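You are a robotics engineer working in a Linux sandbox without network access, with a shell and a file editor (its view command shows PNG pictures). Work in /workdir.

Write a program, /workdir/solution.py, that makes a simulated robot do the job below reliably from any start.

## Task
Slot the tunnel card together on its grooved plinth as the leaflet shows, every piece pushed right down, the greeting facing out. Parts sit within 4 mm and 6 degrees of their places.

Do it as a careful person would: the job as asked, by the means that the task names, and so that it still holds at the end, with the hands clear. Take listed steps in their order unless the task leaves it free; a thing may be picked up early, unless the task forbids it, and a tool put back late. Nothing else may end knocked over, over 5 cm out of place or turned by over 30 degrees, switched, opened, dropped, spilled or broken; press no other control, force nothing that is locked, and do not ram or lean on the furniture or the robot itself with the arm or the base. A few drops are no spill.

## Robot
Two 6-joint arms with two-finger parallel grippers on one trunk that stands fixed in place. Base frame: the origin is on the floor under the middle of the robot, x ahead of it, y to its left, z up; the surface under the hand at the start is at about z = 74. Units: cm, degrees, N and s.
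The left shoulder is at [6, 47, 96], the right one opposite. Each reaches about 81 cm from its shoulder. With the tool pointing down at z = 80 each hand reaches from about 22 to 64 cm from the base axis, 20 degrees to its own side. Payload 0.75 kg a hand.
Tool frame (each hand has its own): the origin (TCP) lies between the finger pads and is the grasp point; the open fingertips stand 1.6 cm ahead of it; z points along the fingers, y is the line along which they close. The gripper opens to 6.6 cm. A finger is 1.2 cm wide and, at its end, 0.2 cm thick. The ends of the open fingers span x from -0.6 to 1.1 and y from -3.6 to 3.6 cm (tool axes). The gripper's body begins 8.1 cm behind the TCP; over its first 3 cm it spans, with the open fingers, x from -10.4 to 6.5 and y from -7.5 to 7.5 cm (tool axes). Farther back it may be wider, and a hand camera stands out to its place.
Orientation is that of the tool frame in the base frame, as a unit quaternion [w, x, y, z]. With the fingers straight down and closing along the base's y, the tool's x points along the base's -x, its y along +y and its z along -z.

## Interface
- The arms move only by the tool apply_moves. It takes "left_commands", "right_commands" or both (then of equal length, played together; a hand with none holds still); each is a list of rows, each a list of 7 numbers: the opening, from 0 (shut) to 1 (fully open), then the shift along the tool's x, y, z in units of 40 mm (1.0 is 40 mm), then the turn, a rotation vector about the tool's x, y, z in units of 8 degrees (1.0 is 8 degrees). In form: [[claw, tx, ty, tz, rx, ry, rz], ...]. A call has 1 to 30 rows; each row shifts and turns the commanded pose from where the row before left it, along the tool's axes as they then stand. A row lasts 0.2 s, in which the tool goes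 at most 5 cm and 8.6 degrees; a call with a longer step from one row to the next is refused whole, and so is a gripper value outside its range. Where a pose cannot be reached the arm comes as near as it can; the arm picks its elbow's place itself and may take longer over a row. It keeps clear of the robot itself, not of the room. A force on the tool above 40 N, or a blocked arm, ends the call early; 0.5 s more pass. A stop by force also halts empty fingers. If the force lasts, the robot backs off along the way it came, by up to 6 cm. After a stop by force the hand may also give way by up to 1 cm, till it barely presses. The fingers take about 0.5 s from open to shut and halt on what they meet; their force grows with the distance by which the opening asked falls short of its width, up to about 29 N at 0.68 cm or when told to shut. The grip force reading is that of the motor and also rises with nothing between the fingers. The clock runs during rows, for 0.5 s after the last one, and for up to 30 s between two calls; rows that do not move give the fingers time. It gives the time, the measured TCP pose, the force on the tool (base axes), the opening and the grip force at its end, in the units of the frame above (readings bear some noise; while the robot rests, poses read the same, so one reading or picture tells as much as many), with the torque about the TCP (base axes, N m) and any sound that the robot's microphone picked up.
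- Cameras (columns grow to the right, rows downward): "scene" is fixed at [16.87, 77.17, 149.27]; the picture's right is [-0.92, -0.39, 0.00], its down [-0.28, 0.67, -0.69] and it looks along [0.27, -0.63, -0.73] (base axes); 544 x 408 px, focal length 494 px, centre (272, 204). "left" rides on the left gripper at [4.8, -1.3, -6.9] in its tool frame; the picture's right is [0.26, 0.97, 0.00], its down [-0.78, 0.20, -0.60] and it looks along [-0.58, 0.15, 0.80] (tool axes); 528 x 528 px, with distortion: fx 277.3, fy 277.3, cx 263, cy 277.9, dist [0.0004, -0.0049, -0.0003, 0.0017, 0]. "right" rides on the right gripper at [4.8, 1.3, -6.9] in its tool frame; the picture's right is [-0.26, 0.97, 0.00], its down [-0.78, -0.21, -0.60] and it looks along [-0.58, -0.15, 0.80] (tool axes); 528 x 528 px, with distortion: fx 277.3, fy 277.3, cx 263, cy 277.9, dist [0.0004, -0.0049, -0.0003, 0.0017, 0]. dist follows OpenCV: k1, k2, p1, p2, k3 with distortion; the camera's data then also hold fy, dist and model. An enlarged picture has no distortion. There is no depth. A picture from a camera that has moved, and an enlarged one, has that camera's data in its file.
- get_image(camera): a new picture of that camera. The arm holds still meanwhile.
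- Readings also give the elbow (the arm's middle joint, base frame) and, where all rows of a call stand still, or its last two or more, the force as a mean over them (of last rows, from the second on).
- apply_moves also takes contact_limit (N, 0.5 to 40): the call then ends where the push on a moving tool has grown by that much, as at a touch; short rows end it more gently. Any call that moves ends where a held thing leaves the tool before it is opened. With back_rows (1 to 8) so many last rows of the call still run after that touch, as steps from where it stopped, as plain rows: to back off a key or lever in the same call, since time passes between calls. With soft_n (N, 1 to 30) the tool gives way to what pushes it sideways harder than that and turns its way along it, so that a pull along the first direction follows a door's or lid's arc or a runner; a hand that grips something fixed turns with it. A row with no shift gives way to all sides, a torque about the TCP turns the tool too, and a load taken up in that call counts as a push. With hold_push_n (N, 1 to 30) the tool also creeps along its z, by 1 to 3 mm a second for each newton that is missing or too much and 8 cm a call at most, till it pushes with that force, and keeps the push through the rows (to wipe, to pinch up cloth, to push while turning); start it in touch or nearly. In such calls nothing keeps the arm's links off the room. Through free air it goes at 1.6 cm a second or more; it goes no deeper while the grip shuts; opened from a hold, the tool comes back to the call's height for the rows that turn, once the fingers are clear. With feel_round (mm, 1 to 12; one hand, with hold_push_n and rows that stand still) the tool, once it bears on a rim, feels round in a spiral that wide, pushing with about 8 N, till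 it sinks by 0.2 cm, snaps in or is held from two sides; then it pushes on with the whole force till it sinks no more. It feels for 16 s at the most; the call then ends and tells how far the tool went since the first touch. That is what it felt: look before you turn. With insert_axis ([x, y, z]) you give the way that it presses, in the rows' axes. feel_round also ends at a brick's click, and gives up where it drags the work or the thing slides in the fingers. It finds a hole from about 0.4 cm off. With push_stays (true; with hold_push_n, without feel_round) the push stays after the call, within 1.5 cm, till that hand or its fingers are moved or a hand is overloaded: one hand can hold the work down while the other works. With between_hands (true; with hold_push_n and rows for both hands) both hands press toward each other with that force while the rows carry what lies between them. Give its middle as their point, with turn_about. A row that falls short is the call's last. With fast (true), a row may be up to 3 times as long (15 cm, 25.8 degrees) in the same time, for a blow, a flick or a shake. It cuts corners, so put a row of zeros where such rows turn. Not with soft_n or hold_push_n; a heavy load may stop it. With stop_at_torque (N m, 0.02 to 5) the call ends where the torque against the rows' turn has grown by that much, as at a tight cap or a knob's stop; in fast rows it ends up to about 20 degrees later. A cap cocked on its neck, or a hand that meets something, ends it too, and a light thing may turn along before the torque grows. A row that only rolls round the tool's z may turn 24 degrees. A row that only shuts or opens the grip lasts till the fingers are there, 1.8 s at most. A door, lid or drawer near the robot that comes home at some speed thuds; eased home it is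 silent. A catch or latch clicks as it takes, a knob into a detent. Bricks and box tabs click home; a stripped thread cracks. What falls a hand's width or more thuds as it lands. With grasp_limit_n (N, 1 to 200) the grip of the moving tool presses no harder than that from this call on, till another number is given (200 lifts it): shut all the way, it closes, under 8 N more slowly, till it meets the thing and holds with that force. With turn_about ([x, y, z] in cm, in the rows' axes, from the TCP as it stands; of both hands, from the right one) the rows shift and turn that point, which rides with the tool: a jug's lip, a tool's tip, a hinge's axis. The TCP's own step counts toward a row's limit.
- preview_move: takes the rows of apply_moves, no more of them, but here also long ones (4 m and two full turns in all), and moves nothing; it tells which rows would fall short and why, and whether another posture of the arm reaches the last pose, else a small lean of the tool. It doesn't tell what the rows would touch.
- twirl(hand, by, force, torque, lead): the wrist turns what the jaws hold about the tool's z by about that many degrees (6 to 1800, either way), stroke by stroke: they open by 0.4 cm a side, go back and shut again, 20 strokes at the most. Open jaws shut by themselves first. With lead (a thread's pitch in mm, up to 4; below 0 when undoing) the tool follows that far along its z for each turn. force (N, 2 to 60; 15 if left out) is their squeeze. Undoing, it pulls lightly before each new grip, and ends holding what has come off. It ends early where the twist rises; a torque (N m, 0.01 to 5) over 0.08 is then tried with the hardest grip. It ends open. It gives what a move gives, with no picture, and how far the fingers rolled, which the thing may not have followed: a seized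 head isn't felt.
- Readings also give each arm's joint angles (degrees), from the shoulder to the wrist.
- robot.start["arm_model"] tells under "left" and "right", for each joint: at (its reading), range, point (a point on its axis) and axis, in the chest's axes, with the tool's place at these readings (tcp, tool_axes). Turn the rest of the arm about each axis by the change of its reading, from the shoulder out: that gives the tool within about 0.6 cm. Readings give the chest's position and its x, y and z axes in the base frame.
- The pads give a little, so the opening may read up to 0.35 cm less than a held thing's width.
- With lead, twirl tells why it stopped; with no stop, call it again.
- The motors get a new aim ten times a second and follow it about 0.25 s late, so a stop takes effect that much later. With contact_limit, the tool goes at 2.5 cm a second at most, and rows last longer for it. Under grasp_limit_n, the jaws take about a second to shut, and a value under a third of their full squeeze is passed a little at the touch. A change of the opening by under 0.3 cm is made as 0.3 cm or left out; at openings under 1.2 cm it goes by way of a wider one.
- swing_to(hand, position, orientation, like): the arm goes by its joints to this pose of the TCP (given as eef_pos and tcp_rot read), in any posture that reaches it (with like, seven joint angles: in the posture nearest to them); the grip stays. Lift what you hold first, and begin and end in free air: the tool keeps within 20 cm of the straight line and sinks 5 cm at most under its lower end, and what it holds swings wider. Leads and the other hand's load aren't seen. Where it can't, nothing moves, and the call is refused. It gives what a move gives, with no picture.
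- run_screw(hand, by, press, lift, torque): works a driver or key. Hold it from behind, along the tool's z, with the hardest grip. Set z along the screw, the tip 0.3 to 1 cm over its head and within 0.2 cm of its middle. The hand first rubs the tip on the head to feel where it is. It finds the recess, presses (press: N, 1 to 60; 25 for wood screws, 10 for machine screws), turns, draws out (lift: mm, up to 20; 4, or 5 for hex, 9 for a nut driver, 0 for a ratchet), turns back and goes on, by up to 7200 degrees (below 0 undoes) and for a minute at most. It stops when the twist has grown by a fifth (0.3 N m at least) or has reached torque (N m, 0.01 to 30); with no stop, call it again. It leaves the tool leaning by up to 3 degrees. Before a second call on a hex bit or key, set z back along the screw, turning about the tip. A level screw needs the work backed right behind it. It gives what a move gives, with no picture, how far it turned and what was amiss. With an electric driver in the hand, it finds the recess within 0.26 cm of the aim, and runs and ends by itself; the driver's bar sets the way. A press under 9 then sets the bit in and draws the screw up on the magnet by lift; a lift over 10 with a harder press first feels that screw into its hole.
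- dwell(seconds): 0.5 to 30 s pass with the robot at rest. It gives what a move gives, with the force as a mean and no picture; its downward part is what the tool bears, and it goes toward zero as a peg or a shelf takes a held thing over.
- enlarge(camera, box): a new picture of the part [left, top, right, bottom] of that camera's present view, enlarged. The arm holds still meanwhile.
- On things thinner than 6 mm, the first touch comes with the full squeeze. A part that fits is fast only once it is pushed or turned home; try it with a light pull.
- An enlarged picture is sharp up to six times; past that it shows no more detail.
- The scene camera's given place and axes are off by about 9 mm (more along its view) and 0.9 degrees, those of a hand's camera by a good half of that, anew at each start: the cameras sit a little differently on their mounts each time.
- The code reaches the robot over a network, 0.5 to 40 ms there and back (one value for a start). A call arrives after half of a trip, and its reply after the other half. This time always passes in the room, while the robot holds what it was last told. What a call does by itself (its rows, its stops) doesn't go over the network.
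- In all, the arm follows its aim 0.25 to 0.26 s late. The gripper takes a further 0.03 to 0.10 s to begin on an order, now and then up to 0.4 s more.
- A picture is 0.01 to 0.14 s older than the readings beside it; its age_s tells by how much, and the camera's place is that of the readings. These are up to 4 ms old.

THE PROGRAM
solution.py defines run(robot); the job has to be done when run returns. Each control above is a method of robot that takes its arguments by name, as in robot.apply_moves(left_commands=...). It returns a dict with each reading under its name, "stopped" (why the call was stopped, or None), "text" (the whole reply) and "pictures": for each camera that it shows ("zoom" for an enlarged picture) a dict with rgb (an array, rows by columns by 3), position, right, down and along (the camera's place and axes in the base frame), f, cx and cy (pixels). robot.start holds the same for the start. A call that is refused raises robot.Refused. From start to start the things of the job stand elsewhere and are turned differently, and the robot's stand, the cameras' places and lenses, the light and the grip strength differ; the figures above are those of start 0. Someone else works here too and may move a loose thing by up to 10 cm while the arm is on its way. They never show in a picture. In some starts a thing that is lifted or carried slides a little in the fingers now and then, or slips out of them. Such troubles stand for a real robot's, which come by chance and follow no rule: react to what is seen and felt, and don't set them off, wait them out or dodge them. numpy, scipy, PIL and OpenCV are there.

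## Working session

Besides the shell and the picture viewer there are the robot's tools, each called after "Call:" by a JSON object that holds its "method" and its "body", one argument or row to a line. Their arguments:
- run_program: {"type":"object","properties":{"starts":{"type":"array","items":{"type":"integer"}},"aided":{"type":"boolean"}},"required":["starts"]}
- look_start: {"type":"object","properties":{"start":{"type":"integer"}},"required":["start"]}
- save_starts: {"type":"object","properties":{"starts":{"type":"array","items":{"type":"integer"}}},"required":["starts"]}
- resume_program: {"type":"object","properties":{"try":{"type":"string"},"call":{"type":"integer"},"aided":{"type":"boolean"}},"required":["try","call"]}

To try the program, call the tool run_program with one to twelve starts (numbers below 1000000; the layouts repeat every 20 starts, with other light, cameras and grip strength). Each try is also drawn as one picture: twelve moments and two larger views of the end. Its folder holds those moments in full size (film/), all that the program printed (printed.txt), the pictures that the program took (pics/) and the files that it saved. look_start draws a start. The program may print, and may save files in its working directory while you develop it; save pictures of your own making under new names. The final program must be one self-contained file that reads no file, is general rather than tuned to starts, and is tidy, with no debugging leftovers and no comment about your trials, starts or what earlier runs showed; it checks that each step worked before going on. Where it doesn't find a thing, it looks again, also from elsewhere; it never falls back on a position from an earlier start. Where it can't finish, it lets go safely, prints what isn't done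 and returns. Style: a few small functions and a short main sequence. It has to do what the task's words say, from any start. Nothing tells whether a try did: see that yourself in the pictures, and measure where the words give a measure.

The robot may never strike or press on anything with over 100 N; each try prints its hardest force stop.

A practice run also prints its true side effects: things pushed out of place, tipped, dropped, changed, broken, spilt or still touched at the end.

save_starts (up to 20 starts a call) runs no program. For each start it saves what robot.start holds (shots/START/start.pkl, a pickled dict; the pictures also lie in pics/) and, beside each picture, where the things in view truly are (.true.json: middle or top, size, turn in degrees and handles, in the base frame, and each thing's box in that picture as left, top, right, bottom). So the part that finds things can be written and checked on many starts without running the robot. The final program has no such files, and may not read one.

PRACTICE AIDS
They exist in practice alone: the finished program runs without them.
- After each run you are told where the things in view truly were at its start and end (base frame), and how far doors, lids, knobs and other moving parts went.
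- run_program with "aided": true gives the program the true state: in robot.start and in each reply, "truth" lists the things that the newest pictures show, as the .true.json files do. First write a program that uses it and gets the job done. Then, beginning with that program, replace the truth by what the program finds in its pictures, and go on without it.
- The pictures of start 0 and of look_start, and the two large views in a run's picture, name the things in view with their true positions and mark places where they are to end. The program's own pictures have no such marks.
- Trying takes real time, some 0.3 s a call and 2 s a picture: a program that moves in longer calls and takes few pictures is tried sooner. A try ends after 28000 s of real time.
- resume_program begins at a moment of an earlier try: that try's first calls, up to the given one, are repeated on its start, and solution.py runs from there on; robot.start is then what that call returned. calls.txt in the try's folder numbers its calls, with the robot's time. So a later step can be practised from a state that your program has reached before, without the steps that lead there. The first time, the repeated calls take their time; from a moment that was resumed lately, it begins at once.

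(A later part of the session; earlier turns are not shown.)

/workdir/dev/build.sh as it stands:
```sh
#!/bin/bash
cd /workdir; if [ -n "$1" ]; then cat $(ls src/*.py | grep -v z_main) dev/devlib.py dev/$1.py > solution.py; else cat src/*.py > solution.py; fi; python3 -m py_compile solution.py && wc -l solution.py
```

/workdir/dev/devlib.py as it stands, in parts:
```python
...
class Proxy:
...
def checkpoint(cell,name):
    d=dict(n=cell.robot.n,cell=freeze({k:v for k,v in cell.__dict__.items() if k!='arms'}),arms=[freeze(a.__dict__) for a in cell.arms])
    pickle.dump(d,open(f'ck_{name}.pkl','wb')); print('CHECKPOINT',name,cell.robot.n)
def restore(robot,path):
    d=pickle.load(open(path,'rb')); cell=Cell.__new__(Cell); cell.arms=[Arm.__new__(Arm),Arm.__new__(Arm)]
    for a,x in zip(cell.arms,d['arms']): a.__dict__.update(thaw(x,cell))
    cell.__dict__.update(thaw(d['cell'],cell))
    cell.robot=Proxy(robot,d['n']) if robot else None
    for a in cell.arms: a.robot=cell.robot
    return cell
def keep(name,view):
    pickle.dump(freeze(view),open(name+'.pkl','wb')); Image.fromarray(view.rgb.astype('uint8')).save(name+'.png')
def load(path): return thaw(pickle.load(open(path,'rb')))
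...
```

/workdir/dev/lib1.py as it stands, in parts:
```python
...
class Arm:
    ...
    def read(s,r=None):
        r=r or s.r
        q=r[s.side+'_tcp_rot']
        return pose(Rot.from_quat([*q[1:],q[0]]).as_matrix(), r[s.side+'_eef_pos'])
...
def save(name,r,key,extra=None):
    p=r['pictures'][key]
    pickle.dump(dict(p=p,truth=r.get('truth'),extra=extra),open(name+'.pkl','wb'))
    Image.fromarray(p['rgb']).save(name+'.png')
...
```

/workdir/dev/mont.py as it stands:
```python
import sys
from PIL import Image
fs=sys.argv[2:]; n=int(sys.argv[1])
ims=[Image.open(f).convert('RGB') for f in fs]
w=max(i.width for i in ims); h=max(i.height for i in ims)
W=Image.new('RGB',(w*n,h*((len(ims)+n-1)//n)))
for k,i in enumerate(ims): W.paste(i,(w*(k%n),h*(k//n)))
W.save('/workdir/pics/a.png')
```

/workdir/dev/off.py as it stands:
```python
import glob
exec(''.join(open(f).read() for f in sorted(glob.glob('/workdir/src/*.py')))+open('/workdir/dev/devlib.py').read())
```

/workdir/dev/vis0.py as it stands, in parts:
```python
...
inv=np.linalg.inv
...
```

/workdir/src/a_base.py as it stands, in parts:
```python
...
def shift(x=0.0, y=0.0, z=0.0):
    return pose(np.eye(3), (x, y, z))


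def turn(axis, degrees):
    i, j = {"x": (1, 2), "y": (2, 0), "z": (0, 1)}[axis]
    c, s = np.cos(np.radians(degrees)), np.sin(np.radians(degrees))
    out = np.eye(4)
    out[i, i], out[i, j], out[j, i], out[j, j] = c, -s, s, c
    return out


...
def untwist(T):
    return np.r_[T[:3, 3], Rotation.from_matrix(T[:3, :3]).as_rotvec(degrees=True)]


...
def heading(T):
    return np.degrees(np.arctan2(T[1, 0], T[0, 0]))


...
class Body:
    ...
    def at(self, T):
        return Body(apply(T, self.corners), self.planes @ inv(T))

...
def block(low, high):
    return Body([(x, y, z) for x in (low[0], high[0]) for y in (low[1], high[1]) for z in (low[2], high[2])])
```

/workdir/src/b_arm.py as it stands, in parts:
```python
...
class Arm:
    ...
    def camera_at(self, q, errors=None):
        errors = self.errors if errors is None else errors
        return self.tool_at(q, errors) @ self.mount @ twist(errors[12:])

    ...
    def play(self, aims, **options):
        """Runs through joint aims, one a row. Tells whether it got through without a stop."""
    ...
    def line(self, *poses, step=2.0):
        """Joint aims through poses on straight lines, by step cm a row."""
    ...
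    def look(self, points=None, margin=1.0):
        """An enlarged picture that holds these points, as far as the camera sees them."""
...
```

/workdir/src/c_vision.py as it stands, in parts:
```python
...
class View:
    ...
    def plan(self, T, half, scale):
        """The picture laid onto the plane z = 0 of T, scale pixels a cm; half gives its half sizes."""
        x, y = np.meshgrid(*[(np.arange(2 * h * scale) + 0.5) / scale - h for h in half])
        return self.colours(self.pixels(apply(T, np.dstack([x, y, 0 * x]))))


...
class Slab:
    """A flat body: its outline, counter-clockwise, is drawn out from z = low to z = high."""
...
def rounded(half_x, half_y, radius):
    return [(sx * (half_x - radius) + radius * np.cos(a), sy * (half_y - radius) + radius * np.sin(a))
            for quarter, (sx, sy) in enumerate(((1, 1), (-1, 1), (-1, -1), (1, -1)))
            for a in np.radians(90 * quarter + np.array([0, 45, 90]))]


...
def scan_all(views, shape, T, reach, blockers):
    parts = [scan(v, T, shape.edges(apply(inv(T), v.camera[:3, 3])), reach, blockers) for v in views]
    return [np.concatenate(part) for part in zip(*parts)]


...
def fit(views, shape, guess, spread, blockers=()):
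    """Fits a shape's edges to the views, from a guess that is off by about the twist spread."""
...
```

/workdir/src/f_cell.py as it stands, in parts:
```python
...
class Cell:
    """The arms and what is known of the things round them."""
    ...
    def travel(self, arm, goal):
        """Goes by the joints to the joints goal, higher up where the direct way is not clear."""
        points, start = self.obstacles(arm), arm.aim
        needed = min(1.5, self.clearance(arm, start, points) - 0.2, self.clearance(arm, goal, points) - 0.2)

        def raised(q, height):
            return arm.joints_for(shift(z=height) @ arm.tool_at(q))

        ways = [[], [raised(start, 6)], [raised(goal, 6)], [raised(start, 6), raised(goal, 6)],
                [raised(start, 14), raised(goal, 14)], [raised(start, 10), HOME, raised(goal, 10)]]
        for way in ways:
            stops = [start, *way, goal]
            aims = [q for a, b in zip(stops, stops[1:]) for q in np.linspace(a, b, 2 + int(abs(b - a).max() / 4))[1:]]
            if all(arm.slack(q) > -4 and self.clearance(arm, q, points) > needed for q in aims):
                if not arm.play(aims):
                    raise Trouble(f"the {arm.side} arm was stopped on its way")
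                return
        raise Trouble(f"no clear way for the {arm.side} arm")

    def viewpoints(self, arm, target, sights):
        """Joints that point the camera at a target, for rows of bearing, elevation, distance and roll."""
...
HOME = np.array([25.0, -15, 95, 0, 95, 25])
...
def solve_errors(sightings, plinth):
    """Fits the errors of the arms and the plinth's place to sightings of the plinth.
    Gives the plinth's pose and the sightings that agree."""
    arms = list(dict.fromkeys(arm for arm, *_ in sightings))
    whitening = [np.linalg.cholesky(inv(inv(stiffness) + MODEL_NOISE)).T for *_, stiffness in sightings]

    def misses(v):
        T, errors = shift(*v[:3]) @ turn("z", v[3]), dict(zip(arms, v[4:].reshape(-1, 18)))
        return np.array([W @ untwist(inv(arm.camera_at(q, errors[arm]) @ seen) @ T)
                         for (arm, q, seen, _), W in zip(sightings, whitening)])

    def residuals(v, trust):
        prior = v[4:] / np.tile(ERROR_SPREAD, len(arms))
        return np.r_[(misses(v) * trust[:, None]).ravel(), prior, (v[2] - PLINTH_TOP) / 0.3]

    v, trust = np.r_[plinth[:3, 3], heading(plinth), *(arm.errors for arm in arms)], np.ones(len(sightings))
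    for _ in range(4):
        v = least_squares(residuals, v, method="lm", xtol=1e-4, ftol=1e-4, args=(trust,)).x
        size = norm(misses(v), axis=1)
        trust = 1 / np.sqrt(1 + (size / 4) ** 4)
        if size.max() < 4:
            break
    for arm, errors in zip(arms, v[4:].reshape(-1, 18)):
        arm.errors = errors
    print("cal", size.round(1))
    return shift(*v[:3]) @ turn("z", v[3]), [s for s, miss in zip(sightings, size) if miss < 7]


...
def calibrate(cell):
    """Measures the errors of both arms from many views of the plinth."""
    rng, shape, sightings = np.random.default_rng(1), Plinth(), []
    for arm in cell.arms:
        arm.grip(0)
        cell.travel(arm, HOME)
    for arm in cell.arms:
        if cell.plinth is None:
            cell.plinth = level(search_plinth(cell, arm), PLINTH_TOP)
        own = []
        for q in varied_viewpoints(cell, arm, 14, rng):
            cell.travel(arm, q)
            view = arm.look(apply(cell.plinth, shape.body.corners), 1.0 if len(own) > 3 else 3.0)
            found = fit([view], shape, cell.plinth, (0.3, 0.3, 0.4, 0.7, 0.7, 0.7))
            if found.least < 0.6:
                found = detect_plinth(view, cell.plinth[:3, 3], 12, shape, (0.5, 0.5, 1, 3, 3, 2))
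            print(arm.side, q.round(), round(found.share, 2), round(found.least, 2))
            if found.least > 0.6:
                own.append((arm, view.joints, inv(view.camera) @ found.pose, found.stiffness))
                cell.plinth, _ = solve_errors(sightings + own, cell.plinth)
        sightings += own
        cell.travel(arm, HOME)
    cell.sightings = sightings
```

Call:
{"method": "run_program", "body": {
  "starts": [0,3]
}}

```text
start 0: the program ran to its end; ended at 156 s after 67 calls; force stops 0; side effects: none; picture: runs/010_start0/film.png
truly, at the start (base frame, cm): grooved plinth middle [43.7, 11.2, 76.3], turned 87.0 degrees; yellow back panel middle [50.7, 45.0, 80.7], turned -90.0 degrees; purple frame middle [41.3, -18.6, 80.7], turned -90.0 degrees; green frame middle [31.4, 44.9, 80.7], turned -90.0 degrees; pink frame middle [50.8, -18.6, 80.7], turned -90.0 degrees; white frame middle [40.9, 45.0, 80.7], turned -90.0 degrees; slotted strip middle [45.8, 30.0, 76.8], turned -90.0 degrees; slotted strip middle [36.3, 30.0, 76.8], turned -90.0 degrees; orange card butterfly middle [32.0, -15.9, 78.1], turned -90.0 degrees; blue card butterfly middle [32.0, -3.9, 78.1], turned -90.0 degrees; greeting plaque middle [44.0, -3.6, 76.9], turned -90.0 degrees; grey project board middle [40.9, 13.2, 75.1], turned -90.0 degrees
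truly, at the end (base frame, cm): grooved plinth middle [43.7, 11.2, 76.3], turned 87.0 degrees; yellow back panel middle [50.7, 45.0, 80.7], turned -90.0 degrees; purple frame middle [41.3, -18.6, 80.7], turned -90.0 degrees; green frame middle [31.4, 44.9, 80.7], turned -90.0 degrees; pink frame middle [50.8, -18.6, 80.7], turned -90.0 degrees; white frame middle [40.9, 45.0, 80.7], turned -90.0 degrees; slotted strip middle [45.8, 30.0, 76.8], turned -90.0 degrees; slotted strip middle [36.3, 30.0, 76.8], turned -90.0 degrees; orange card butterfly middle [32.0, -15.9, 78.1], turned -90.0 degrees; blue card butterfly middle [32.0, -3.9, 78.1], turned -90.0 degrees; greeting plaque middle [44.0, -3.6, 76.9], turned -90.0 degrees; grey project board middle [40.9, 13.2, 75.1], turned -90.0 degrees
 1.3 2. ]
left [ 44.  -9. 136. -16.  18. -62.] 0.97 0.88
cal [1.7 1.3 2.3 1.5 1.5 1.9 1.3 2.1 2.2 2.9 1.4 2.2 3.3]
left [ 68.  -8. 126. -36.  39. 129.] 0.96 0.78
cal [1.3 0.9 2.4 1.6 1.3 1.8 1.4 2.  2.5 3.1 1.2 2.2 3.8 2.7]
right [ 39.  29.  83.  44.  51. -13.] 0.97 0.84
cal [1.3 0.9 2.4 1.6 1.3 1.8 1.4 2.  2.5 3.1 1.2 2.2 3.8 2.7 0.1]
right [ 31.  53.  39.  45.  87. -11.] 0.99 0.87
cal [1.3 0.9 2.4 1.6 1.3 1.8 1.4 2.  2.5 3.1 1.2 2.2 3.8 2.7 0.2 0.2]
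right [50. 51. 34. 16. 77. 45.] 0.98 0.84
cal [1.3 0.9 2.4 1.6 1.3 1.8 1.4 2.  2.5 3.1 1.2 2.2 3.8 2.7 0.6 0.9 0.7]
right [ 65.  38.  62. -14.  55.  64.] 0.97 0.83
cal [1.3 0.9 2.4 1.6 1.3 1.8 1.4 2.  2.5 3.1 1.2 2.2 3.8 2.7 1.1 1.2 1.2 0.7]
right [ 37.  54.  41.  43.  69. 113.] 0.99 0.83
cal [1.3 0.9 2.4 1.6 1.3 1.8 1.4 2.  2.5 3.1 1.2 2.2 3.8 2.7 1.2 1.1 1.4 0.9 0.5]
right [45. 24. 87. 43. 34. 88.] 0.96 0.83
cal [1.3 0.9 2.4 1.6 1.3 1.8 1.4 2.  2.5 3.1 1.2 2.2 3.8 2.7 1.2 1.2 1.4 0.8 1.  1.2]
right [ 76.  55.  30. -31.  77. 125.] 0.98 0.87
cal [1.3 0.9 2.4 1.6 1.3 1.8 1.4 2.  2.5 3.1 1.2 2.2 3.8 2.7 1.3 1.3 1.6 1.2 0.9 1.2 0.9]
right [ 67.  22.  98. -36.  20. 122.] 0.96 0.79
cal [1.3 0.9 2.4 1.6 1.3 1.8 1.4 2.  2.5 3.1 1.2 2.2 3.8 2.7 1.4 1.3 1.5 1.3 1.  1.2 0.8 0.6]
right [ 80.  56.  33. -42.  88.  -8.] 0.95 0.74
cal [1.4 0.9 2.4 1.6 1.3 1.8 1.4 2.  2.5 3.1 1.2 2.2 3.8 2.7 1.8 1.1 1.8 1.4 1.7 0.9 0.6 0.7 1.4]
right [ 63.  40.  44. -16.  79. -54.] 0.97 0.89
cal [1.4 0.9 2.4 1.6 1.3 1.8 1.4 2.  2.5 3.1 1.2 2.2 3.8 2.7 1.9 1.2 1.9 1.5 1.8 0.9 0.7 0.7 1.1 1.4]
right [ 38.  44.  52.  28.  69. -86.] 0.98 0.85
cal [1.4 0.9 2.4 1.6 1.3 1.8 1.4 2.  2.5 3.1 1.2 2.2 3.8 2.7 1.9 1.4 2.  1.5 1.6 0.9 0.8 0.8 1.4 1.4 2.2]
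right [ 62.  17.  98. -28.  32. -37.] 0.97 0.83
cal [1.4 0.9 2.4 1.6 1.3 1.8 1.4 2.  2.5 3.1 1.2 2.2 3.8 2.7 1.9 1.3 2.  1.5 1.5 0.9 0.7 0.8 1.5 1.6 2.1 1. ]
right [ 81.  30.  86. -64.  58. -53.] 0.99 0.9
cal [1.4 0.9 2.4 1.6 1.3 1.8 1.4 2.  2.5 3.1 1.2 2.2 3.8 2.7 2.  1.3 2.  1.5 1.6 0.9 0.8 0.8 1.5 1.5 2.1 1.1 0.6]
right [  71.   41.   59.  -38.   58. -128.] 0.97 0.8
cal [1.4 0.9 2.4 1.6 1.3 1.8 1.4 2.  2.5 3.1 1.2 2.2 3.8 2.7 1.9 1.3 2.1 1.5 1.5 0.9 0.8 0.9 1.5 1.5 2.  1.1 0.6 0.9]
[-0.43 -0.01  0.06 -0.01  0.26 -0.05  1.02 -0.2  -0.17 -1.9  -2.97 -2.63 -0.4  -0.08  0.32 -0.46  0.49  0.58]
[ 0.43  0.01 -0.1  -0.02  0.08  0.05 -0.4   0.25 -0.69 -0.56  1.87 -0.18 -0.05  0.08 -0.16  0.21  0.07  0.05]
[44.52 10.99 77.51] 86.34035525160554 84.65177154541016 /workdir/runs/010_start0 True
CHECKPOINT cal 67

start 3: the program ran to its end; ended at 193 s after 69 calls; force stops 0; side effects: none; picture: runs/010_start3/film.png
truly, at the start (base frame, cm): grooved plinth middle [33.7, 16.6, 76.3], turned -5.0 degrees; yellow back panel middle [48.0, 50.3, 80.7], turned -90.0 degrees; purple frame middle [38.2, -13.3, 80.7], turned -90.0 degrees; green frame middle [28.7, 50.3, 80.7], turned -90.0 degrees; pink frame middle [47.7, -13.3, 80.7], turned -90.0 degrees; white frame middle [38.2, 50.3, 80.7], turned -90.0 degrees; slotted strip middle [43.0, 35.3, 76.8], turned -90.0 degrees; slotted strip middle [33.5, 35.3, 76.8], turned -90.0 degrees; orange card butterfly middle [29.0, -10.5, 78.1], turned -90.0 degrees; blue card butterfly middle [29.0, 1.5, 78.1], turned -90.0 degrees; greeting plaque middle [41.0, 1.7, 76.9], turned -90.0 degrees; grey project board middle [38.0, 18.5, 75.1], turned -90.0 degrees; tunnel card leaflet middle [64.0, 17.3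, 87.3], turned -91.0 degrees
truly, at the end (base frame, cm): grooved plinth middle [33.7, 16.6, 76.3], turned -5.0 degrees; yellow back panel middle [48.0, 50.3, 80.7], turned -90.0 degrees; purple frame middle [38.2, -13.3, 80.7], turned -90.0 degrees; green frame middle [28.7, 50.3, 80.7], turned -90.0 degrees; pink frame middle [47.7, -13.3, 80.7], turned -90.0 degrees; white frame middle [38.2, 50.3, 80.7], turned -90.0 degrees; slotted strip middle [43.0, 35.3, 76.8], turned -90.0 degrees; slotted strip middle [33.5, 35.3, 76.8], turned -90.0 degrees; orange card butterfly middle [29.0, -10.5, 78.1], turned -90.0 degrees; blue card butterfly middle [29.0, 1.5, 78.1], turned -90.0 degrees; greeting plaque middle [41.0, 1.7, 76.9], turned -90.0 degrees; grey project board middle [38.0, 18.5, 75.1], turned -90.0 degrees
5  1.3  6.7  7.5  4.6 11.2  7.4  8.   0.1]
right [ 83.  43.  52. -25.  74.  44.] 0.86 0.73
cal [ 2.4  3.2  8.7  1.9  7.1  6.6  5.5  1.3  6.7  7.5  4.7 11.2  7.4  7.9  1.2  1. ]
right [54. 20. 86. 36. 43. 97.] 0.92 0.74
cal [ 2.4  3.2  8.7  1.9  7.1  6.6  5.5  1.3  6.7  7.5  4.6 11.2  7.4  8.  24.8  0.5  0.6]
right [ 59.  50.  42.  19.  68. 120.] 0.98 0.84
cal [ 2.4  3.2  8.7  1.9  7.1  6.6  5.5  1.3  6.7  7.5  4.6 11.1  7.4  8.  12.8  0.7 15.3  0.5]
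right [ 75.  24.  86. -15.  35. 116.] 0.94 0.7
cal [ 2.4  3.2  8.7  1.9  7.1  6.6  5.5  1.3  6.7  7.5  4.6 11.2  7.4  8.   9.2  9.6 11.9  1.2  0.9]
right [37. 33. 81. 64. 67. 32.] 0.87 0.77
cal [ 2.4  3.2  8.7  1.9  7.1  6.6  5.5  1.3  6.7  7.5  4.6 11.2  7.4  8.   5.4 15.1 10.9  2.9  2.1  1.2]
right [ 54.  26.  89.  38.  43. -13.] 0.96 0.79
cal [ 2.4  3.2  8.7  1.9  7.1  6.6  5.5  1.3  6.7  7.5  4.6 11.2  7.4  8.  11.2 12.3 11.5  3.8  2.4  1.7  3.6]
right [ 48.  47.  43.  29.  83. -44.] 0.94 0.77
cal [ 2.4  3.2  8.7  1.9  7.1  6.6  5.5  1.3  6.7  7.5  4.6 11.2  7.4  8.  13.1 11.9 12.3  4.6  2.5  2.3  2.9  3.2]
right [ 73.  32.  65. -19.  58. -95.] 0.97 0.69
cal [ 2.4  3.2  8.7  1.9  7.1  6.6  5.5  1.3  6.7  7.5  4.6 11.2  7.4  8.  11.5  9.2 12.2  4.3  2.6  2.8  5.1  3.4  2.3]
right [  83.   52.   34.  -35.   79. -126.] 0.98 0.85
cal [ 2.4  3.2  8.7  1.9  7.1  6.6  5.5  1.3  6.7  7.5  4.6 11.1  7.4  8.  12.7  9.  11.9  5.3  1.7  3.   4.1  3.3  3.9  1.7]
right [  51.   19.   94.   31.   37. -129.] 0.95 0.81
cal [ 2.4  3.2  8.7  1.9  7.1  6.6  5.5  1.3  6.7  7.5  4.6 11.2  7.4  8.  12.4  8.7 11.7  5.2  1.9  2.6  4.4  3.8  3.5  1.9 11.8]
right [ 96.  37.  73. -59.  72. -51.] 0.96 0.75
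cal [ 2.4  3.2  8.7  1.9  7.1  6.6  5.5  1.3  6.7  7.5  4.6 11.2  7.4  8.  12.2  5.4 11.6  2.5  3.8  7.5  4.4  5.6  3.   3.3 12.2  2.5]
right [ 84.  19.  99. -60.  41. -57.] 0.97 0.89
cal [ 2.4  3.2  8.7  1.9  7.1  6.6  5.5  1.3  6.7  7.5  4.6 11.2  7.4  8.  11.9  7.  11.3  4.1  3.1  3.   5.2  4.8  2.7  2.6 11.2  7.6  7.7]
right [ 58.  17. 111.  89.  19.  32.] 0.95 0.83
cal [ 2.4  3.2  8.7  1.9  7.1  6.6  5.5  1.3  6.7  7.5  4.6 11.2  7.4  8.  11.8  5.7 11.2  3.3  4.5  3.   6.2  5.7  2.2  3.3 10.7  5.8  8.2 11.4]
[ 0.07  0.4   0.03 -0.03 -0.2   0.06 -0.4  -0.05  0.04  3.32 -1.26  0.24 -0.44 -0.09  0.38 -0.59  0.29  0.3 ]
[-0.07 -0.4  -0.54 -0.48 -0.4  -0.06 -0.15 -0.56  0.66 -0.82 -0.69 -0.74 -0.14 -0.04 -0.47 -0.43 -0.45 -0.34]
[33.53 16.47 77.59] -5.530442245354205 126.91047358512878 /workdir/runs/010_start3 True
CHECKPOINT cal 69
```

```bash
cd /workdir; cat > dev/t3.py <<'E'
exec(open('/workdir/dev/off.py').read())
cell=restore(None,sys.argv[1]+'/ck_cal.pkl')
for arm,q,seen,K in cell.sightings:
    print(arm.side[0],q.round(),untwist(inv(cell.plinth)@arm.camera_at(q)@seen), np.sqrt(np.diag(inv(K)))*10, norm(seen[:3,3]).round())
print([ (a.lens['f'],a.lens['cx'],a.lens['cy'],a.lens.get('fy'),a.lens.get('dist')) for a in cell.arms])
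E
python3 dev/t3.py runs/010_start3; ls runs/010_start3/pics | head -5; cat runs/010_start3/pics/*zoom*.json | head -c 900; cat dev/m4.py
```

```text
l [-14. -11. 143.  64.  65.  91.] [ 0.03 -0.06 -0.03 -0.13  0.09  0.08] [0.15 0.44 0.42 1.22 1.36 1.17] 36.0
l [ 15. -53. 165.  58.  32. 117.] [-0.01 -0.01 -0.06  0.02 -0.13 -0.12] [0.2  0.2  0.27 0.95 1.49 1.15] 35.0
l [ 33.  -7. 128.  26.  39. 123.] [-0.09 -0.06 -0.19  0.05  0.05 -0.28] [0.11 0.06 0.21 1.68 2.25 0.76] 25.0
l [ 52.  10.  89.  -2.  77. 127.] [ 0.01  0.04  0.01  0.06 -0.01 -0.01] [0.08 0.04 0.16 1.74 2.1  0.46] 30.0
l [ 83. -12. 126. -31.  60. 120.] [-0.03 -0.09 -0.02 -0.17 -0.16 -0.38] [0.12 0.03 0.14 1.09 0.74 0.43] 33.0
l [ 60. -33. 150. -19.  26. 120.] [ 0.07 -0.01 -0.04 -0.49 -0.03  0.24] [0.1  0.05 0.18 1.07 0.78 0.4 ] 30.0
l [ 64.  44.  48. -14. 109. 114.] [-0.09 -0.05 -0.07  0.09  0.09 -0.1 ] [0.05 0.09 0.12 0.76 0.97 0.58] 28.0
l [ 89.  17. 106. -48.  82. -84.] [-0.03  0.01 -0.   -0.02  0.01  0.01] [0.1  0.04 0.14 0.89 0.79 0.39] 28.0
l [ 61.  20.  79. -21.  91. -99.] [-0.01  0.03  0.07 -0.29  0.15  0.4 ] [0.09 0.04 0.19 2.09 2.35 0.46] 29.0
l [ 28.  14.  94.  12.  79. -96.] [-0.01 -0.01 -0.01 -0.23  0.23  0.37] [0.06 0.07 0.13 0.94 1.18 0.53] 27.0
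l [  58.   -7.  119.  -21.   54. -128.] [ 0.07 -0.03  0.03 -0.07 -0.16 -0.18] [0.09 0.03 0.16 1.36 1.79 0.39] 28.0
l [  98.  -35.  160.  -71.   53. -106.] [ 0.09 -0.16  0.16 -0.46 -0.22 -0.  ] [0.13 0.06 0.18 0.89 0.73 0.42] 33.0
l [  11.  -15.  139.   39.   48. -127.] [ 0.16  0.   -0.03 -0.13  0.05  0.23] [0.06 0.16 0.13 0.56 0.77 0.67] 30.0
l [  74.   53.   44.  -37.  114. -129.] [ 0.01 -0.05  0.14  0.28 -0.32  0.07] [0.08 0.12 0.18 0.86 0.93 0.58] 26.0
r [72. 26. 82. -9. 47. 22.] [-0.21  0.21 -0.13  0.35 -0.05  0.09] [0.08 0.16 0.2  0.96 1.05 0.68] 30.0
r [ 83.  42.  53. -25.  73.  44.] [ 0.03 -0.    0.06  0.09  0.06 -0.35] [0.15 0.1  0.19 1.06 0.96 0.64] 30.0
r [54. 21. 85. 36. 44. 96.] [ 0.06 -0.14  0.01  0.06  0.55 -0.55] [0.08 0.12 0.25 1.3  1.62 0.77] 32.0
r [ 58.  49.  42.  19.  68. 120.] [ 0.01  0.   -0.06 -0.33  0.18  0.02] [0.1  0.06 0.2  1.65 2.   0.63] 25.0
r [ 75.  26.  85. -15.  36. 116.] [-0.09 -0.06  0.02  0.02  0.02  0.15] [0.12 0.12 0.26 1.42 0.94 0.59] 29.0
r [37. 32. 80. 63. 67. 32.] [ 0.02  0.06  0.02  0.13 -0.08 -0.04] [0.11 0.19 0.23 0.87 1.1  0.83] 35.0
r [ 54.  27.  88.  38.  44. -14.] [ 0.02 -0.06 -0.1  -0.1  -0.27  0.07] [0.06 0.2  0.18 0.73 1.09 0.76] 28.0
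r [ 48.  46.  43.  29.  84. -44.] [ 0.01 -0.1   0.04 -0.07 -0.2   0.22] [0.07 0.14 0.16 0.73 0.92 0.59] 31.0
r [ 72.  34.  65. -19.  59. -95.] [-0.02 -0.01 -0.   -0.02  0.17 -0.07] [0.11 0.1  0.24 1.23 1.52 0.64] 28.0
r [  83.   51.   35.  -35.   78. -125.] [ 0.02  0.    0.05 -0.23 -0.02  0.14] [0.12 0.05 0.2  1.41 1.74 0.6 ] 29.0
r [  51.   21.   94.   31.   37. -129.] [ 0.13  0.03  0.1   0.44  0.1  -0.43] [0.06 0.24 0.23 0.74 0.97 0.74] 32.0
r [ 96.  36.  74. -59.  72. -52.] [-0.02  0.11  0.07  0.19  0.04  0.05] [0.22 0.12 0.24 0.97 0.85 0.55] 34.0
r [ 84.  21.  98. -59.  42. -58.] [ 0.04 -0.07 -0.16  0.2   0.4  -0.03] [0.12 0.13 0.19 0.8  0.92 0.62] 32.0
r [ 58.  17. 111.  89.  19.  32.] [ 0.01  0.02 -0.05  0.15  0.67 -0.45] [0.06 0.18 0.23 0.95 1.01 0.66] 31.0
[(277.3, 263.0, 277.9, 277.3, array([ 0., -0., -0.,  0.,  0.])), (277.3, 263.0, 277.9, 277.3, array([ 0., -0., -0.,  0.,  0.]))]
000_left.json
000_left.png
000_right.json
000_right.png
000_scene.json
{"position": [28.04, 17.02, 108.92], "right": [0.2185, 0.9453, -0.242], "down": [0.7349, 0.0038, 0.6782], "along": [0.642, -0.3261, -0.6939], "f": 271.7, "cx": 264.8, "cy": 278.0, "age_s": 0.125}{"position": [35.17, 41.77, 101.54], "right": [-0.466, -0.6131, 0.6379], "down": [-0.8287, 0.5551, -0.072], "along": [-0.3099, -0.5622, -0.7668], "f": 669.4, "cx": 320.5, "cy": 469.5, "age_s": 0.122}{"position": [23.6, 36.81, 103.65], "right": [-0.4897, -0.79, 0.3691], "down": [-0.871, 0.4244, -0.2473], "along": [0.0387, -0.4425, -0.8959], "f": 716.6, "cx": 233.8, "cy": 447.4, "age_s": 0.124}{"position": [33.98, 22.45, 101.46], "right": [-0.8566, -0.5073, 0.0941], "down": [-0.4882, 0.856, 0.1704], "along": [-0.167, 0.1, -0.9808], "f": 440.2, "cx": 250.9, "cy": 438.6, "age_s": 0.111}{"position": [31.9, 9.48, 106.62], "right":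 [-0.9978, 0.0041, -0.0662], "down": [-0.0345, 0.8208, 0.5701], "along": from vis0 import *
import sys
def chain(q,sg):
    A=rot('z',sg*q[0]); A2=A@rot('y',q[1]); B=A2@rot('y',q[2]); B2=B@rot('z',sg*q[3]); B3=B2@rot('y',q[4]); R=B3@rot('z',sg*q[5])
    s=np.array([6,-47*sg,96.]); e=s+A2@[5.95,0,30]; w=e+30*B[:,2]; t=w+19.98*R[:,2]
    return pose(R,t),np.array([s,s,e,w,w,w]),np.array([[0,0,sg],A[:,1],A[:,1],sg*B[:,2],B2[:,1],sg*R[:,2]])
def ik(T,sg):
    L1=np.hypot(5.95,30); off=np.degrees(np.arctan2(5.95,30)); L2=30
    w=T[:3,3]-19.98*T[:3,2]-[6,-47*sg,96.]; d=np.linalg.norm(w)
    b=np.arccos((d*d-L1**2-L2**2)/(2*L1*L2)); az=np.degrees(np.arctan2(w[1],w[0]))
    up=np.degrees(np.arctan2(np.hypot(w[0],w[1]),w[2])-np.arctan2(L2*np.sin(b),L1+L2*np.cos(b)))
    W=(rot('z',az)@rot('y',up+np.degrees(b))).T@T[:3,:3]
    a=np.degrees([np.arctan2(W[1,2],W[0,2]),np.arccos(W[2,2]),np.arctan2(W[2,1],-W[2,0])])
    return np.array([sg*az,up-off,np.degrees(b)+off,sg*a[0],a[1],sg*a[2]])
X0={-1:ex([4.763,-1.269,-6.9,-31.16,-23.98,72.4]),1:ex([4.763,1.269,-6.9,-25.69,-33.35,100.77])}
def torque(q,sg):
    T,P,A=chain(q,sg); com=[(P[1]+P[2])/2,(P[2]+P[3])/2,ap(T,[-.5,0,-11])]; m=[.8,.7,1.0]; first=[0,0,1,2,2,2]
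    return np.array([sum(m[k]*np.cross(com[k]-P[j],[0,0,-.098])@A[j] for k in range(first[j],3)) for j in range(6)])
def feats(q,sg,mode):
    out=[np.eye(6)]
    if 'g' in mode: out.append(np.diag(torque(q,sg))[:,1:5])
    if 's' in mode: out.append(np.diag(q-[45,20,80,0,80,0])/100)
    if 'h' in mode: out+= [np.diag(np.sin(np.radians(q))),np.diag(np.cos(np.radians(q)))]
    if 'b' in mode: out.append(np.diag(np.sign(torque(q,sg)))[:,3:6])
    return np.hstack(out)
if __name__=='__main__':
  for st in (0,3,13):
    D=[o for o in load(f'cal{st}.pkl') if o['q']>.75]
    tr=D[0]['tr']; P=pose(rot('z',tr['yaw']),np.add(tr['centre'],(0,0,1.2)))
    for sg in (-1,1):
      S=[o for o in D if ('/cr' in o['f'])==(sg==1)]
      for o in S: o['qq']=ik(camT(o['p'])@inv(X0[sg]),sg)
      raw=np.array([lg(inv(P)@camT(o['p'])@o['T']) for o in S]); print(st,sg,len(S),'raw',raw.mean(0),raw.std(0))
      for mode in sys.argv[1:]:
        F=[feats(o['qq'],sg,mode) for o in S]; n=F[0].shape[1]
        def res(x):
            out=[]
            for o,f in zip(S,F):
                T=o['T'].copy(); T[2,3]*=1+x[12]*.01*('f' in mode)
                out.append(lg(inv(P)@ex(x[6:12]*[1,1,1,1,1,1] if 'B' in mode else np.zeros(6))@chain(o['qq']+f@x[13:],sg)[0]@X0[sg]@ex(x[:6])@T)*[1,1,1,.5,.5,.5])
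            return np.r_[np.concatenate(out),x*.01]
        r=least_squares(res,np.zeros(13+n)); x=r.x
        print('   ',mode,'res',r.fun[:6*len(S)].reshape(-1,6).std(0)*[1,1,1,2,2,2],'cam',x[:6].round(2),'f %.2f'%x[12],'\n        B',x[6:12].round(2),x[13:].round(2))
```

```bash
cd /workdir; head -12 runs/010_start3/calls.txt; cat runs/010_start0/pics/*zoom*.json | grep -o '"age_s": [0-9.]*' | head -4; python3 - <<'E'
s=open('/workdir/src/f_cell.py').read()
s=s.replace("if not arm.play(aims):","if not arm.play(aims + [goal] * 3):")
s=s.replace('''    print("cal", size.round(1))
''','''    solve_errors.size = size
''').replace('''            print(arm.side, q.round(), round(found.share, 2), round(found.least, 2))
''','')
open('/workdir/src/f_cell.py','w').write(s)
E
cat > dev/x1.py <<'E'
def run(robot):
    t=time.time()
    cell=Cell(Proxy(robot)); calibrate(cell)
    print(solve_errors.size.round(1))
    for a in cell.arms: print(a.errors)
    print(cell.plinth[:3,3],heading(cell.plinth),time.time()-t)
    checkpoint(cell,'cal')
E
dev/build.sh x1
```

```text
1 1.2 s apply_moves
2 3.0 s apply_moves
3 4.3 s apply_moves
4 6.8 s apply_moves
5 8.9 s apply_moves
6 8.9 s enlarge
7 17.6 s apply_moves
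8 19.7 s apply_moves
9 19.8 s enlarge
10 23.4 s apply_moves
11 23.4 s enlarge
12 26.7 s apply_moves
"age_s": 0.029
"age_s": 0.035
"age_s": 0.025
"age_s": 0.015
656 solution.py
```

Call:
{"method": "run_program", "body": {
  "starts": [3]
}}

```text
start 3: the program ran to its end; ended at 168 s after 68 calls; force stops 0; side effects: none; picture: runs/011_start3/film.png
truly, at the start (base frame, cm): grooved plinth middle [33.7, 16.6, 76.3], turned -5.0 degrees; yellow back panel middle [48.0, 50.3, 80.7], turned -90.0 degrees; purple frame middle [38.2, -13.3, 80.7], turned -90.0 degrees; green frame middle [28.7, 50.3, 80.7], turned -90.0 degrees; pink frame middle [47.7, -13.3, 80.7], turned -90.0 degrees; white frame middle [38.2, 50.3, 80.7], turned -90.0 degrees; slotted strip middle [43.0, 35.3, 76.8], turned -90.0 degrees; slotted strip middle [33.5, 35.3, 76.8], turned -90.0 degrees; orange card butterfly middle [29.0, -10.5, 78.1], turned -90.0 degrees; blue card butterfly middle [29.0, 1.5, 78.1], turned -90.0 degrees; greeting plaque middle [41.0, 1.7, 76.9], turned -90.0 degrees; grey project board middle [38.0, 18.5, 75.1], turned -90.0 degrees; tunnel card leaflet middle [64.0, 17.3, 87.3], turned -91.0 degrees
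truly, at the end (base frame, cm): grooved plinth middle [33.7, 16.6, 76.3], turned -5.0 degrees; yellow back panel middle [48.0, 50.3, 80.7], turned -90.0 degrees; purple frame middle [38.2, -13.3, 80.7], turned -90.0 degrees; green frame middle [28.7, 50.3, 80.7], turned -90.0 degrees; pink frame middle [47.7, -13.3, 80.7], turned -90.0 degrees; white frame middle [38.2, 50.3, 80.7], turned -90.0 degrees; slotted strip middle [43.0, 35.3, 76.8], turned -90.0 degrees; slotted strip middle [33.5, 35.3, 76.8], turned -90.0 degrees; orange card butterfly middle [29.0, -10.5, 78.1], turned -90.0 degrees; blue card butterfly middle [29.0, 1.5, 78.1], turned -90.0 degrees; greeting plaque middle [41.0, 1.7, 76.9], turned -90.0 degrees; grey project board middle [38.0, 18.5, 75.1], turned -90.0 degrees
[1.2 2.9 1.4 2.2 0.5 2.2 1.9 1.3 1.4 2.  1.1 2.9 0.7 1.4 2.2 0.9 1.9 1.1 2.1 1.7 1.6 0.8 1.3 1.  0.7 1.4 1.4 0.9]
[ 0.06  0.01  0.08 -0.06 -0.43  0.04 -0.38  0.19  0.21  3.39 -1.53  0.22 -0.46 -0.07  0.37 -0.64  0.37  0.36]
[-0.06 -0.01 -0.03  0.02 -0.74 -0.04 -0.17  0.45  0.37 -0.9  -0.84 -0.79 -0.17  0.   -0.47 -0.31 -0.37 -0.28]
[33.1  16.12 77.49] -5.566050088597836 86.48881959915161
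CHECKPOINT cal 68
```

```bash
cd /workdir; cat > dev/x2.py <<'E'
def run(robot):
    cell=restore(robot,'/workdir/runs/011_start3/ck_cal.pkl')
    off=np.array([33.1-33.7,16.12-16.6,0])
    def go(arm,target,sights,best):
        c=[(norm((np.array(s)-best)*(1,2,3,0))+0.05*norm(q-arm.aim),q) for s in sights for q in cell.viewpoints(arm,target,[s])]
        cell.travel(arm,min(c,key=lambda t:t[0])[1])
    for arm in cell.arms:
        target=cell.plinth[:3,3]+(0,-24*arm.sign,-1)
        go(arm,target,itertools.product(range(-120,121,30),(60,75,85),(38,34),range(0,360,30)),(90*arm.sign,75,38,0))
        keep('survey_'+arm.side,arm.look())
        items={'left':[('green',(28.7,50.3,80),8),('yellow',(48,50.3,80),8),('strip',(33.5,35.3,77),6)],'right':[('purple',(38.2,-13.3,80),8),('blue',(29,1.5,78),4),('plaque',(41,1.7,77),5)]}[arm.side]
        for name,c,h in items:
            c=np.array(c)+off
            for k,best in enumerate([(0,35,24,0),(80*arm.sign,65,24,0),(-30,55,24,0)]):
                go(arm,c,itertools.product(range(-120,121,20),(30,40,55,65,80),(22,26),range(0,360,45)),best)
                keep(f'{name}{k}',arm.look(c+block((-1,-h,-h*.7),(1,h,h*.8)).corners,0.3))
        if arm.side=='left':
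            keep('z1',arm.look(c+block((-1,-6,-1),(1,-4,1)).corners,0.3)); keep('z0',arm.look())
        cell.travel(arm,HOME)
E
dev/build.sh x2; grep CHECK runs/011_start3/printed.txt
```

```text
668 solution.py
CHECKPOINT cal 68
```

Call:
{"method": "resume_program", "body": {
  "try": "011_start3",
  "call": 68
}}

```text
start 3: the program ran to its end; ended at 301 s after 45 calls; force stops 0; side effects: none; picture: runs/012_start3/film.png
truly, at the start (base frame, cm): grooved plinth middle [33.7, 16.6, 76.3], turned -5.0 degrees; yellow back panel middle [48.0, 50.3, 80.7], turned -90.0 degrees; purple frame middle [38.2, -13.3, 80.7], turned -90.0 degrees; green frame middle [28.7, 50.3, 80.7], turned -90.0 degrees; pink frame middle [47.7, -13.3, 80.7], turned -90.0 degrees; white frame middle [38.2, 50.3, 80.7], turned -90.0 degrees; slotted strip middle [43.0, 35.3, 76.8], turned -90.0 degrees; slotted strip middle [33.5, 35.3, 76.8], turned -90.0 degrees; orange card butterfly middle [29.0, -10.5, 78.1], turned -90.0 degrees; blue card butterfly middle [29.0, 1.5, 78.1], turned -90.0 degrees; greeting plaque middle [41.0, 1.7, 76.9], turned -90.0 degrees; grey project board middle [38.0, 18.5, 75.1], turned -90.0 degrees; tunnel card leaflet middle [64.0, 17.3, 87.3], turned -91.0 degrees
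truly, at the end (base frame, cm): grooved plinth middle [33.7, 16.6, 76.3], turned -5.0 degrees; yellow back panel middle [48.0, 50.3, 80.7], turned -90.0 degrees; purple frame middle [38.2, -13.3, 80.7], turned -90.0 degrees; green frame middle [28.7, 50.3, 80.7], turned -90.0 degrees; pink frame middle [47.7, -13.3, 80.7], turned -90.0 degrees; white frame middle [38.2, 50.3, 80.7], turned -90.0 degrees; slotted strip middle [43.0, 35.3, 76.8], turned -90.0 degrees; slotted strip middle [33.5, 35.3, 76.8], turned -90.0 degrees; orange card butterfly middle [29.0, -10.5, 78.1], turned -90.0 degrees; blue card butterfly middle [29.0, 1.5, 78.1], turned -90.0 degrees; greeting plaque middle [41.0, 1.7, 76.9], turned -90.0 degrees; grey project board middle [38.0, 18.5, 75.1], turned -90.0 degrees
```

```bash
cd /workdir; R=runs/012_start3; python3 dev/mont.py 5 $R/survey_*.png $R/{green,yellow,strip,purple,blue,plaque}?.png; python3 -c "
from PIL import Image
im=Image.open('/workdir/pics/a.png'); print(im.size); im.thumbnail((1700,1700)); im.save('/workdir/pics/a.png')"
```

```text
(2640, 2112)
```

View /workdir/pics/a.png

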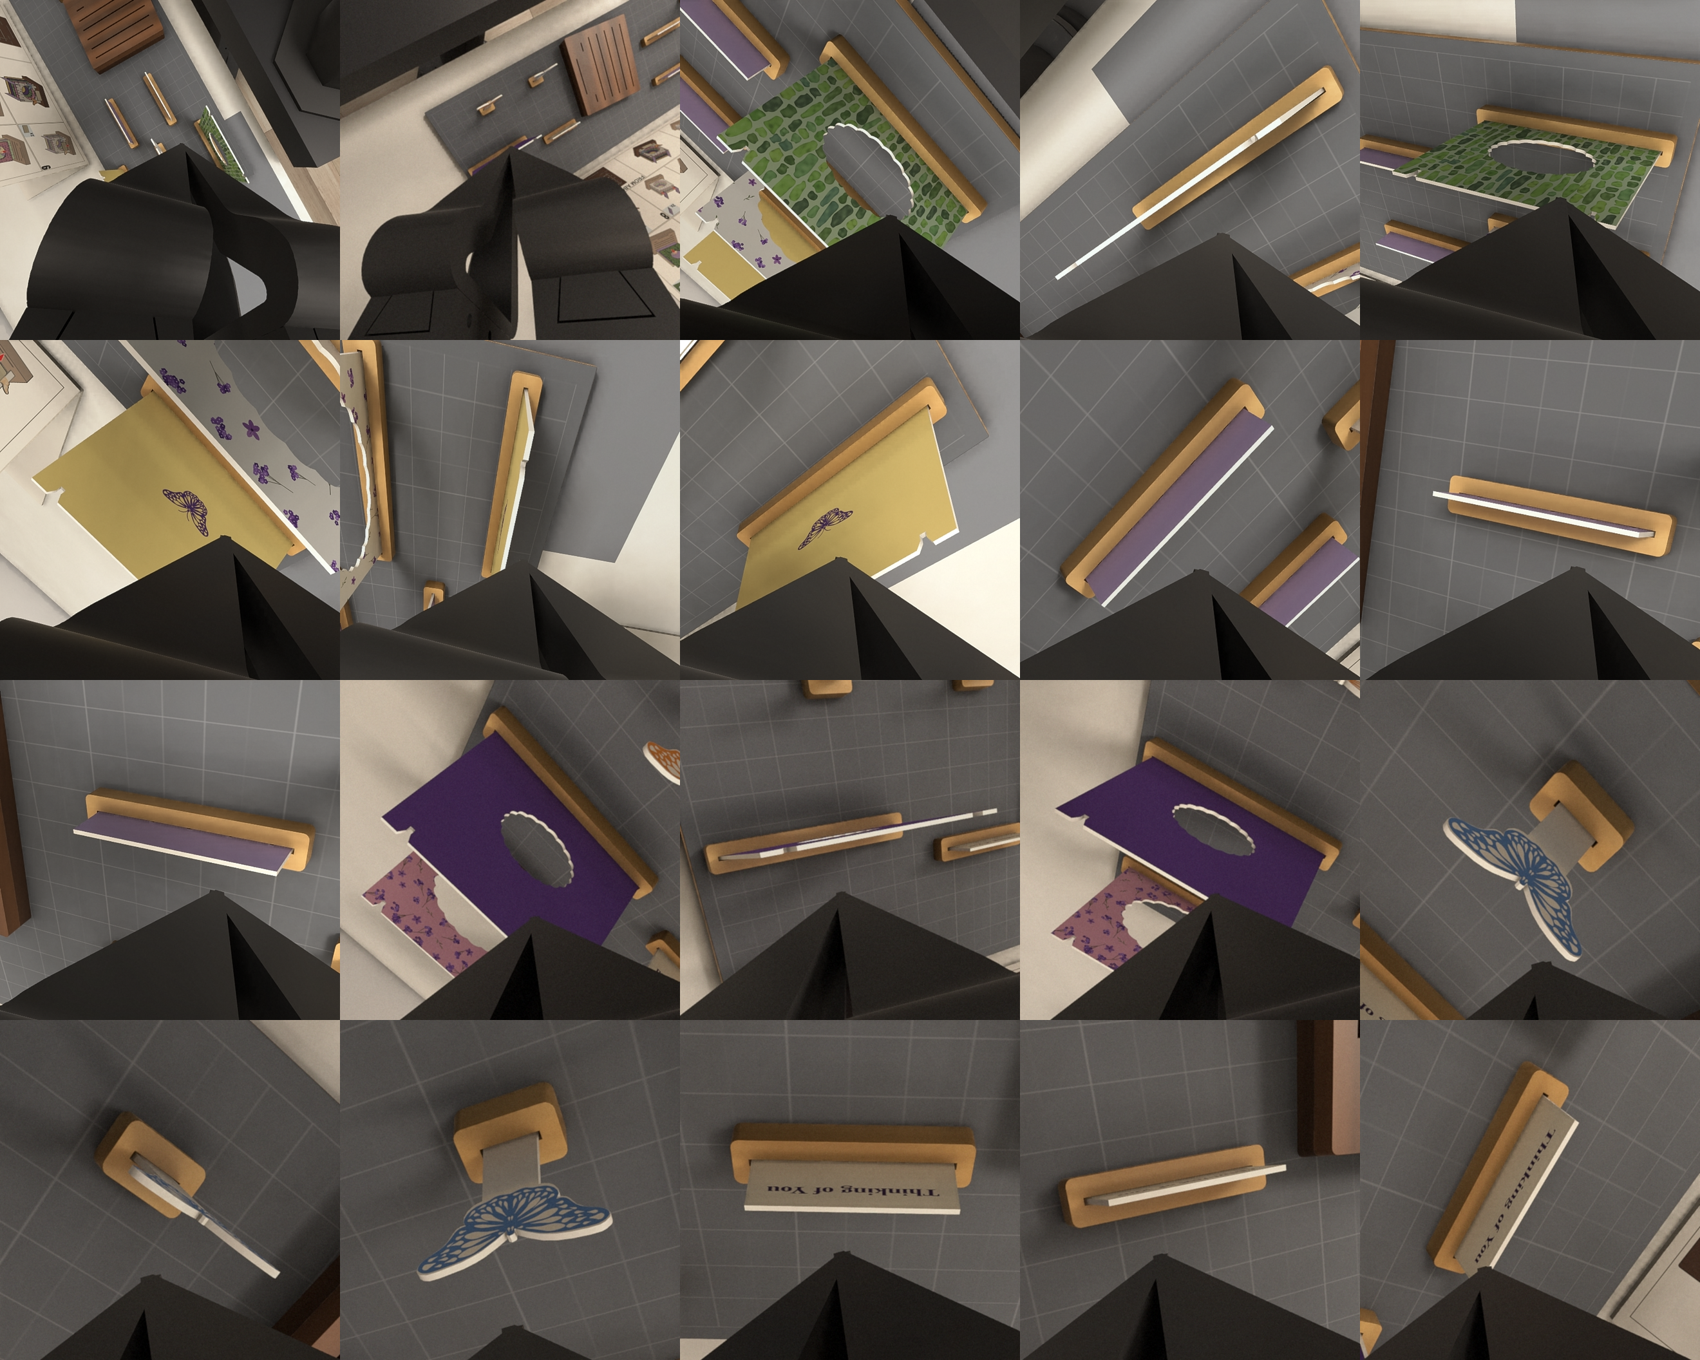

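```bash
cd /workdir; cat >> dev/off.py <<'E'
def grid(view,T,half,scale,step=1.0):
    im=np.nan_to_num(view.plan(T,half,scale)); im=(255*(im/255)**.75).astype('uint8')[::-1].copy(); ov=im.copy()
    H,W=im.shape[:2]
    for x in np.arange(-int(half[0]),half[0],step):
        u=int(round((x+half[0])*scale-.5)); cv2.line(ov,(u,0),(u,H),(255,0,0) if x==0 else (0,255,255),1); cv2.putText(im,'%g'%x,(u+2,12),0,.4,(255,255,0))
    for y in np.arange(-int(half[1]),half[1],step):
        v=int(round((half[1]-y)*scale-.5)); cv2.line(ov,(0,v),(W,v),(255,0,0) if y==0 else (0,255,255),1); cv2.putText(im,'%g'%y,(2,v-2),0,.4,(255,255,0))
    return cv2.addWeighted(im,.7,ov,.3,0)
def stack(ims,name='/workdir/pics/a.png',cols=1):
    h=max(i.shape[0] for i in ims); w=max(i.shape[1] for i in ims)
    if cols==1: out=np.vstack([np.pad(i,((0,4),(0,w-i.shape[1]),(0,0))) for i in ims])
    else:
        ims=[np.pad(i,((0,h+4-i.shape[0]),(0,w+4-i.shape[1]),(0,0))) for i in ims]; ims+=[ims[0]*0]*(-len(ims)%cols)
        out=np.vstack([np.hstack(ims[k:k+cols]) for k in range(0,len(ims),cols)])
    Image.fromarray(out).save(name)
E
cat > dev/t4.py <<'E'
exec(open('/workdir/dev/off.py').read())
from scipy.optimize import minimize
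R='/workdir/runs/012_start3/'
off=np.array([33.1-33.7,16.12-16.6,0])
STAND=turn('x',90)
def energy(views,shape,T,bl):
    c,w,m=scan_all(views,shape,T,2,bl); 
    top=c[:,1:-1].argmax(1)+1; r=np.arange(len(w)); b,p,a=(c[r,top+k] for k in(-1,0,1)); f=(p>.3)&(p>=a)&(p>=b)
    o=(top-c.shape[1]//2+(b-a)/(2*(b-2*p+a)-1e-9)*f)/2
    return np.mean(np.where(f,np.log1p((o/.5)**2),2.5))
res={}
for name,c,hl,cw,ch in [('green',(28.5,50.3),7.2,6.5,11.2),('yellow',(48,50.3),7.2,6.5,11.2),('purple',(38.5,-13.3),7.2,6.5,11.2),('strip',(33.5,35.3),5.7,5,3.4),('plaque',(41,1.7),4.3,3.6,3.6),('blue',(29,1.5),1.4,.78,3)]:
    V=[load(R+f'{name}{k}.pkl') for k in range(3)]
    T=shift(*(np.r_[c,75.1]+off))@turn('z',-90)
    bl=[block((-cw,-.3,0),(cw,.3,ch)).at(T)]
    x=np.array([hl,.8,.35,1.1])
    for it in range(3):
        F=fit(V,Slab(rounded(*x[:3]),0,x[3],.25),T,(.3,.3,.2,.5,.5,1) if it==0 else (.1,.1,.1,.3,.3,.5),bl); T=F.pose
        f=lambda v: energy(V,Slab(rounded(*v[:3]),0,v[3],.25),T@shift(*v[4:]),bl)
        best=min((minimize(f,np.r_[x+d,0,0,0],method='Nelder-Mead',options=dict(initial_simplex=np.r_[x+d,0,0,0]+np.vstack([np.zeros(7),.06*np.eye(7)]),maxfev=200)) for d in ([np.array([a,b,0,0]) for a in(-.12,0,.12) for b in (0,.1)] if it==0 else [0])),key=lambda r:r.fun)
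        x=best.x[:4]; T=T@shift(*best.x[4:])
    print(name,x.round(3),best.fun,F.share,F.least,untwist(T)); res[name]=T
pickle.dump(res,open('/workdir/dev/holders.pkl','wb'))
E
time python3 dev/t4.py
```

```text
green [7.21 0.8  0.33 1.08] 0.4938818776016941 0.8148148148148148 0.4298936028112006 [ 28.79  49.81  75.19  -0.08  -0.07 -90.47]
yellow [7.22 0.8  0.43 1.1 ] 1.071659690365137 0.5714285714285714 0.2249074845481118 [ 47.61  49.7   75.09   0.34  -0.03 -90.47]
purple [7.23 0.81 0.32 1.08] 0.2320028899276153 0.9487951807228916 0.8459552425351737 [ 37.56 -13.78  75.16   0.81  -0.91 -90.45]
strip [5.68 0.91 0.28 1.09] 0.9455105120153607 0.6492307692307693 0.5676208844022503 [ 33.07  34.84  75.19   0.53  -0.51 -90.46]
plaque [4.32 0.78 0.27 1.09] 0.49897357874426956 0.8646288209606987 0.642363310917079 [ 40.17   1.17  75.16   0.65  -0.56 -90.43]
blue [1.41 0.8  0.32 1.08] 1.2165379685500814 0.5416666666666666 0.33146288723366435 [ 28.21   1.2   75.09   0.26  -0.32 -90.41]
real	0m50.143s
user	0m50.803s
sys	0m0.350s
```

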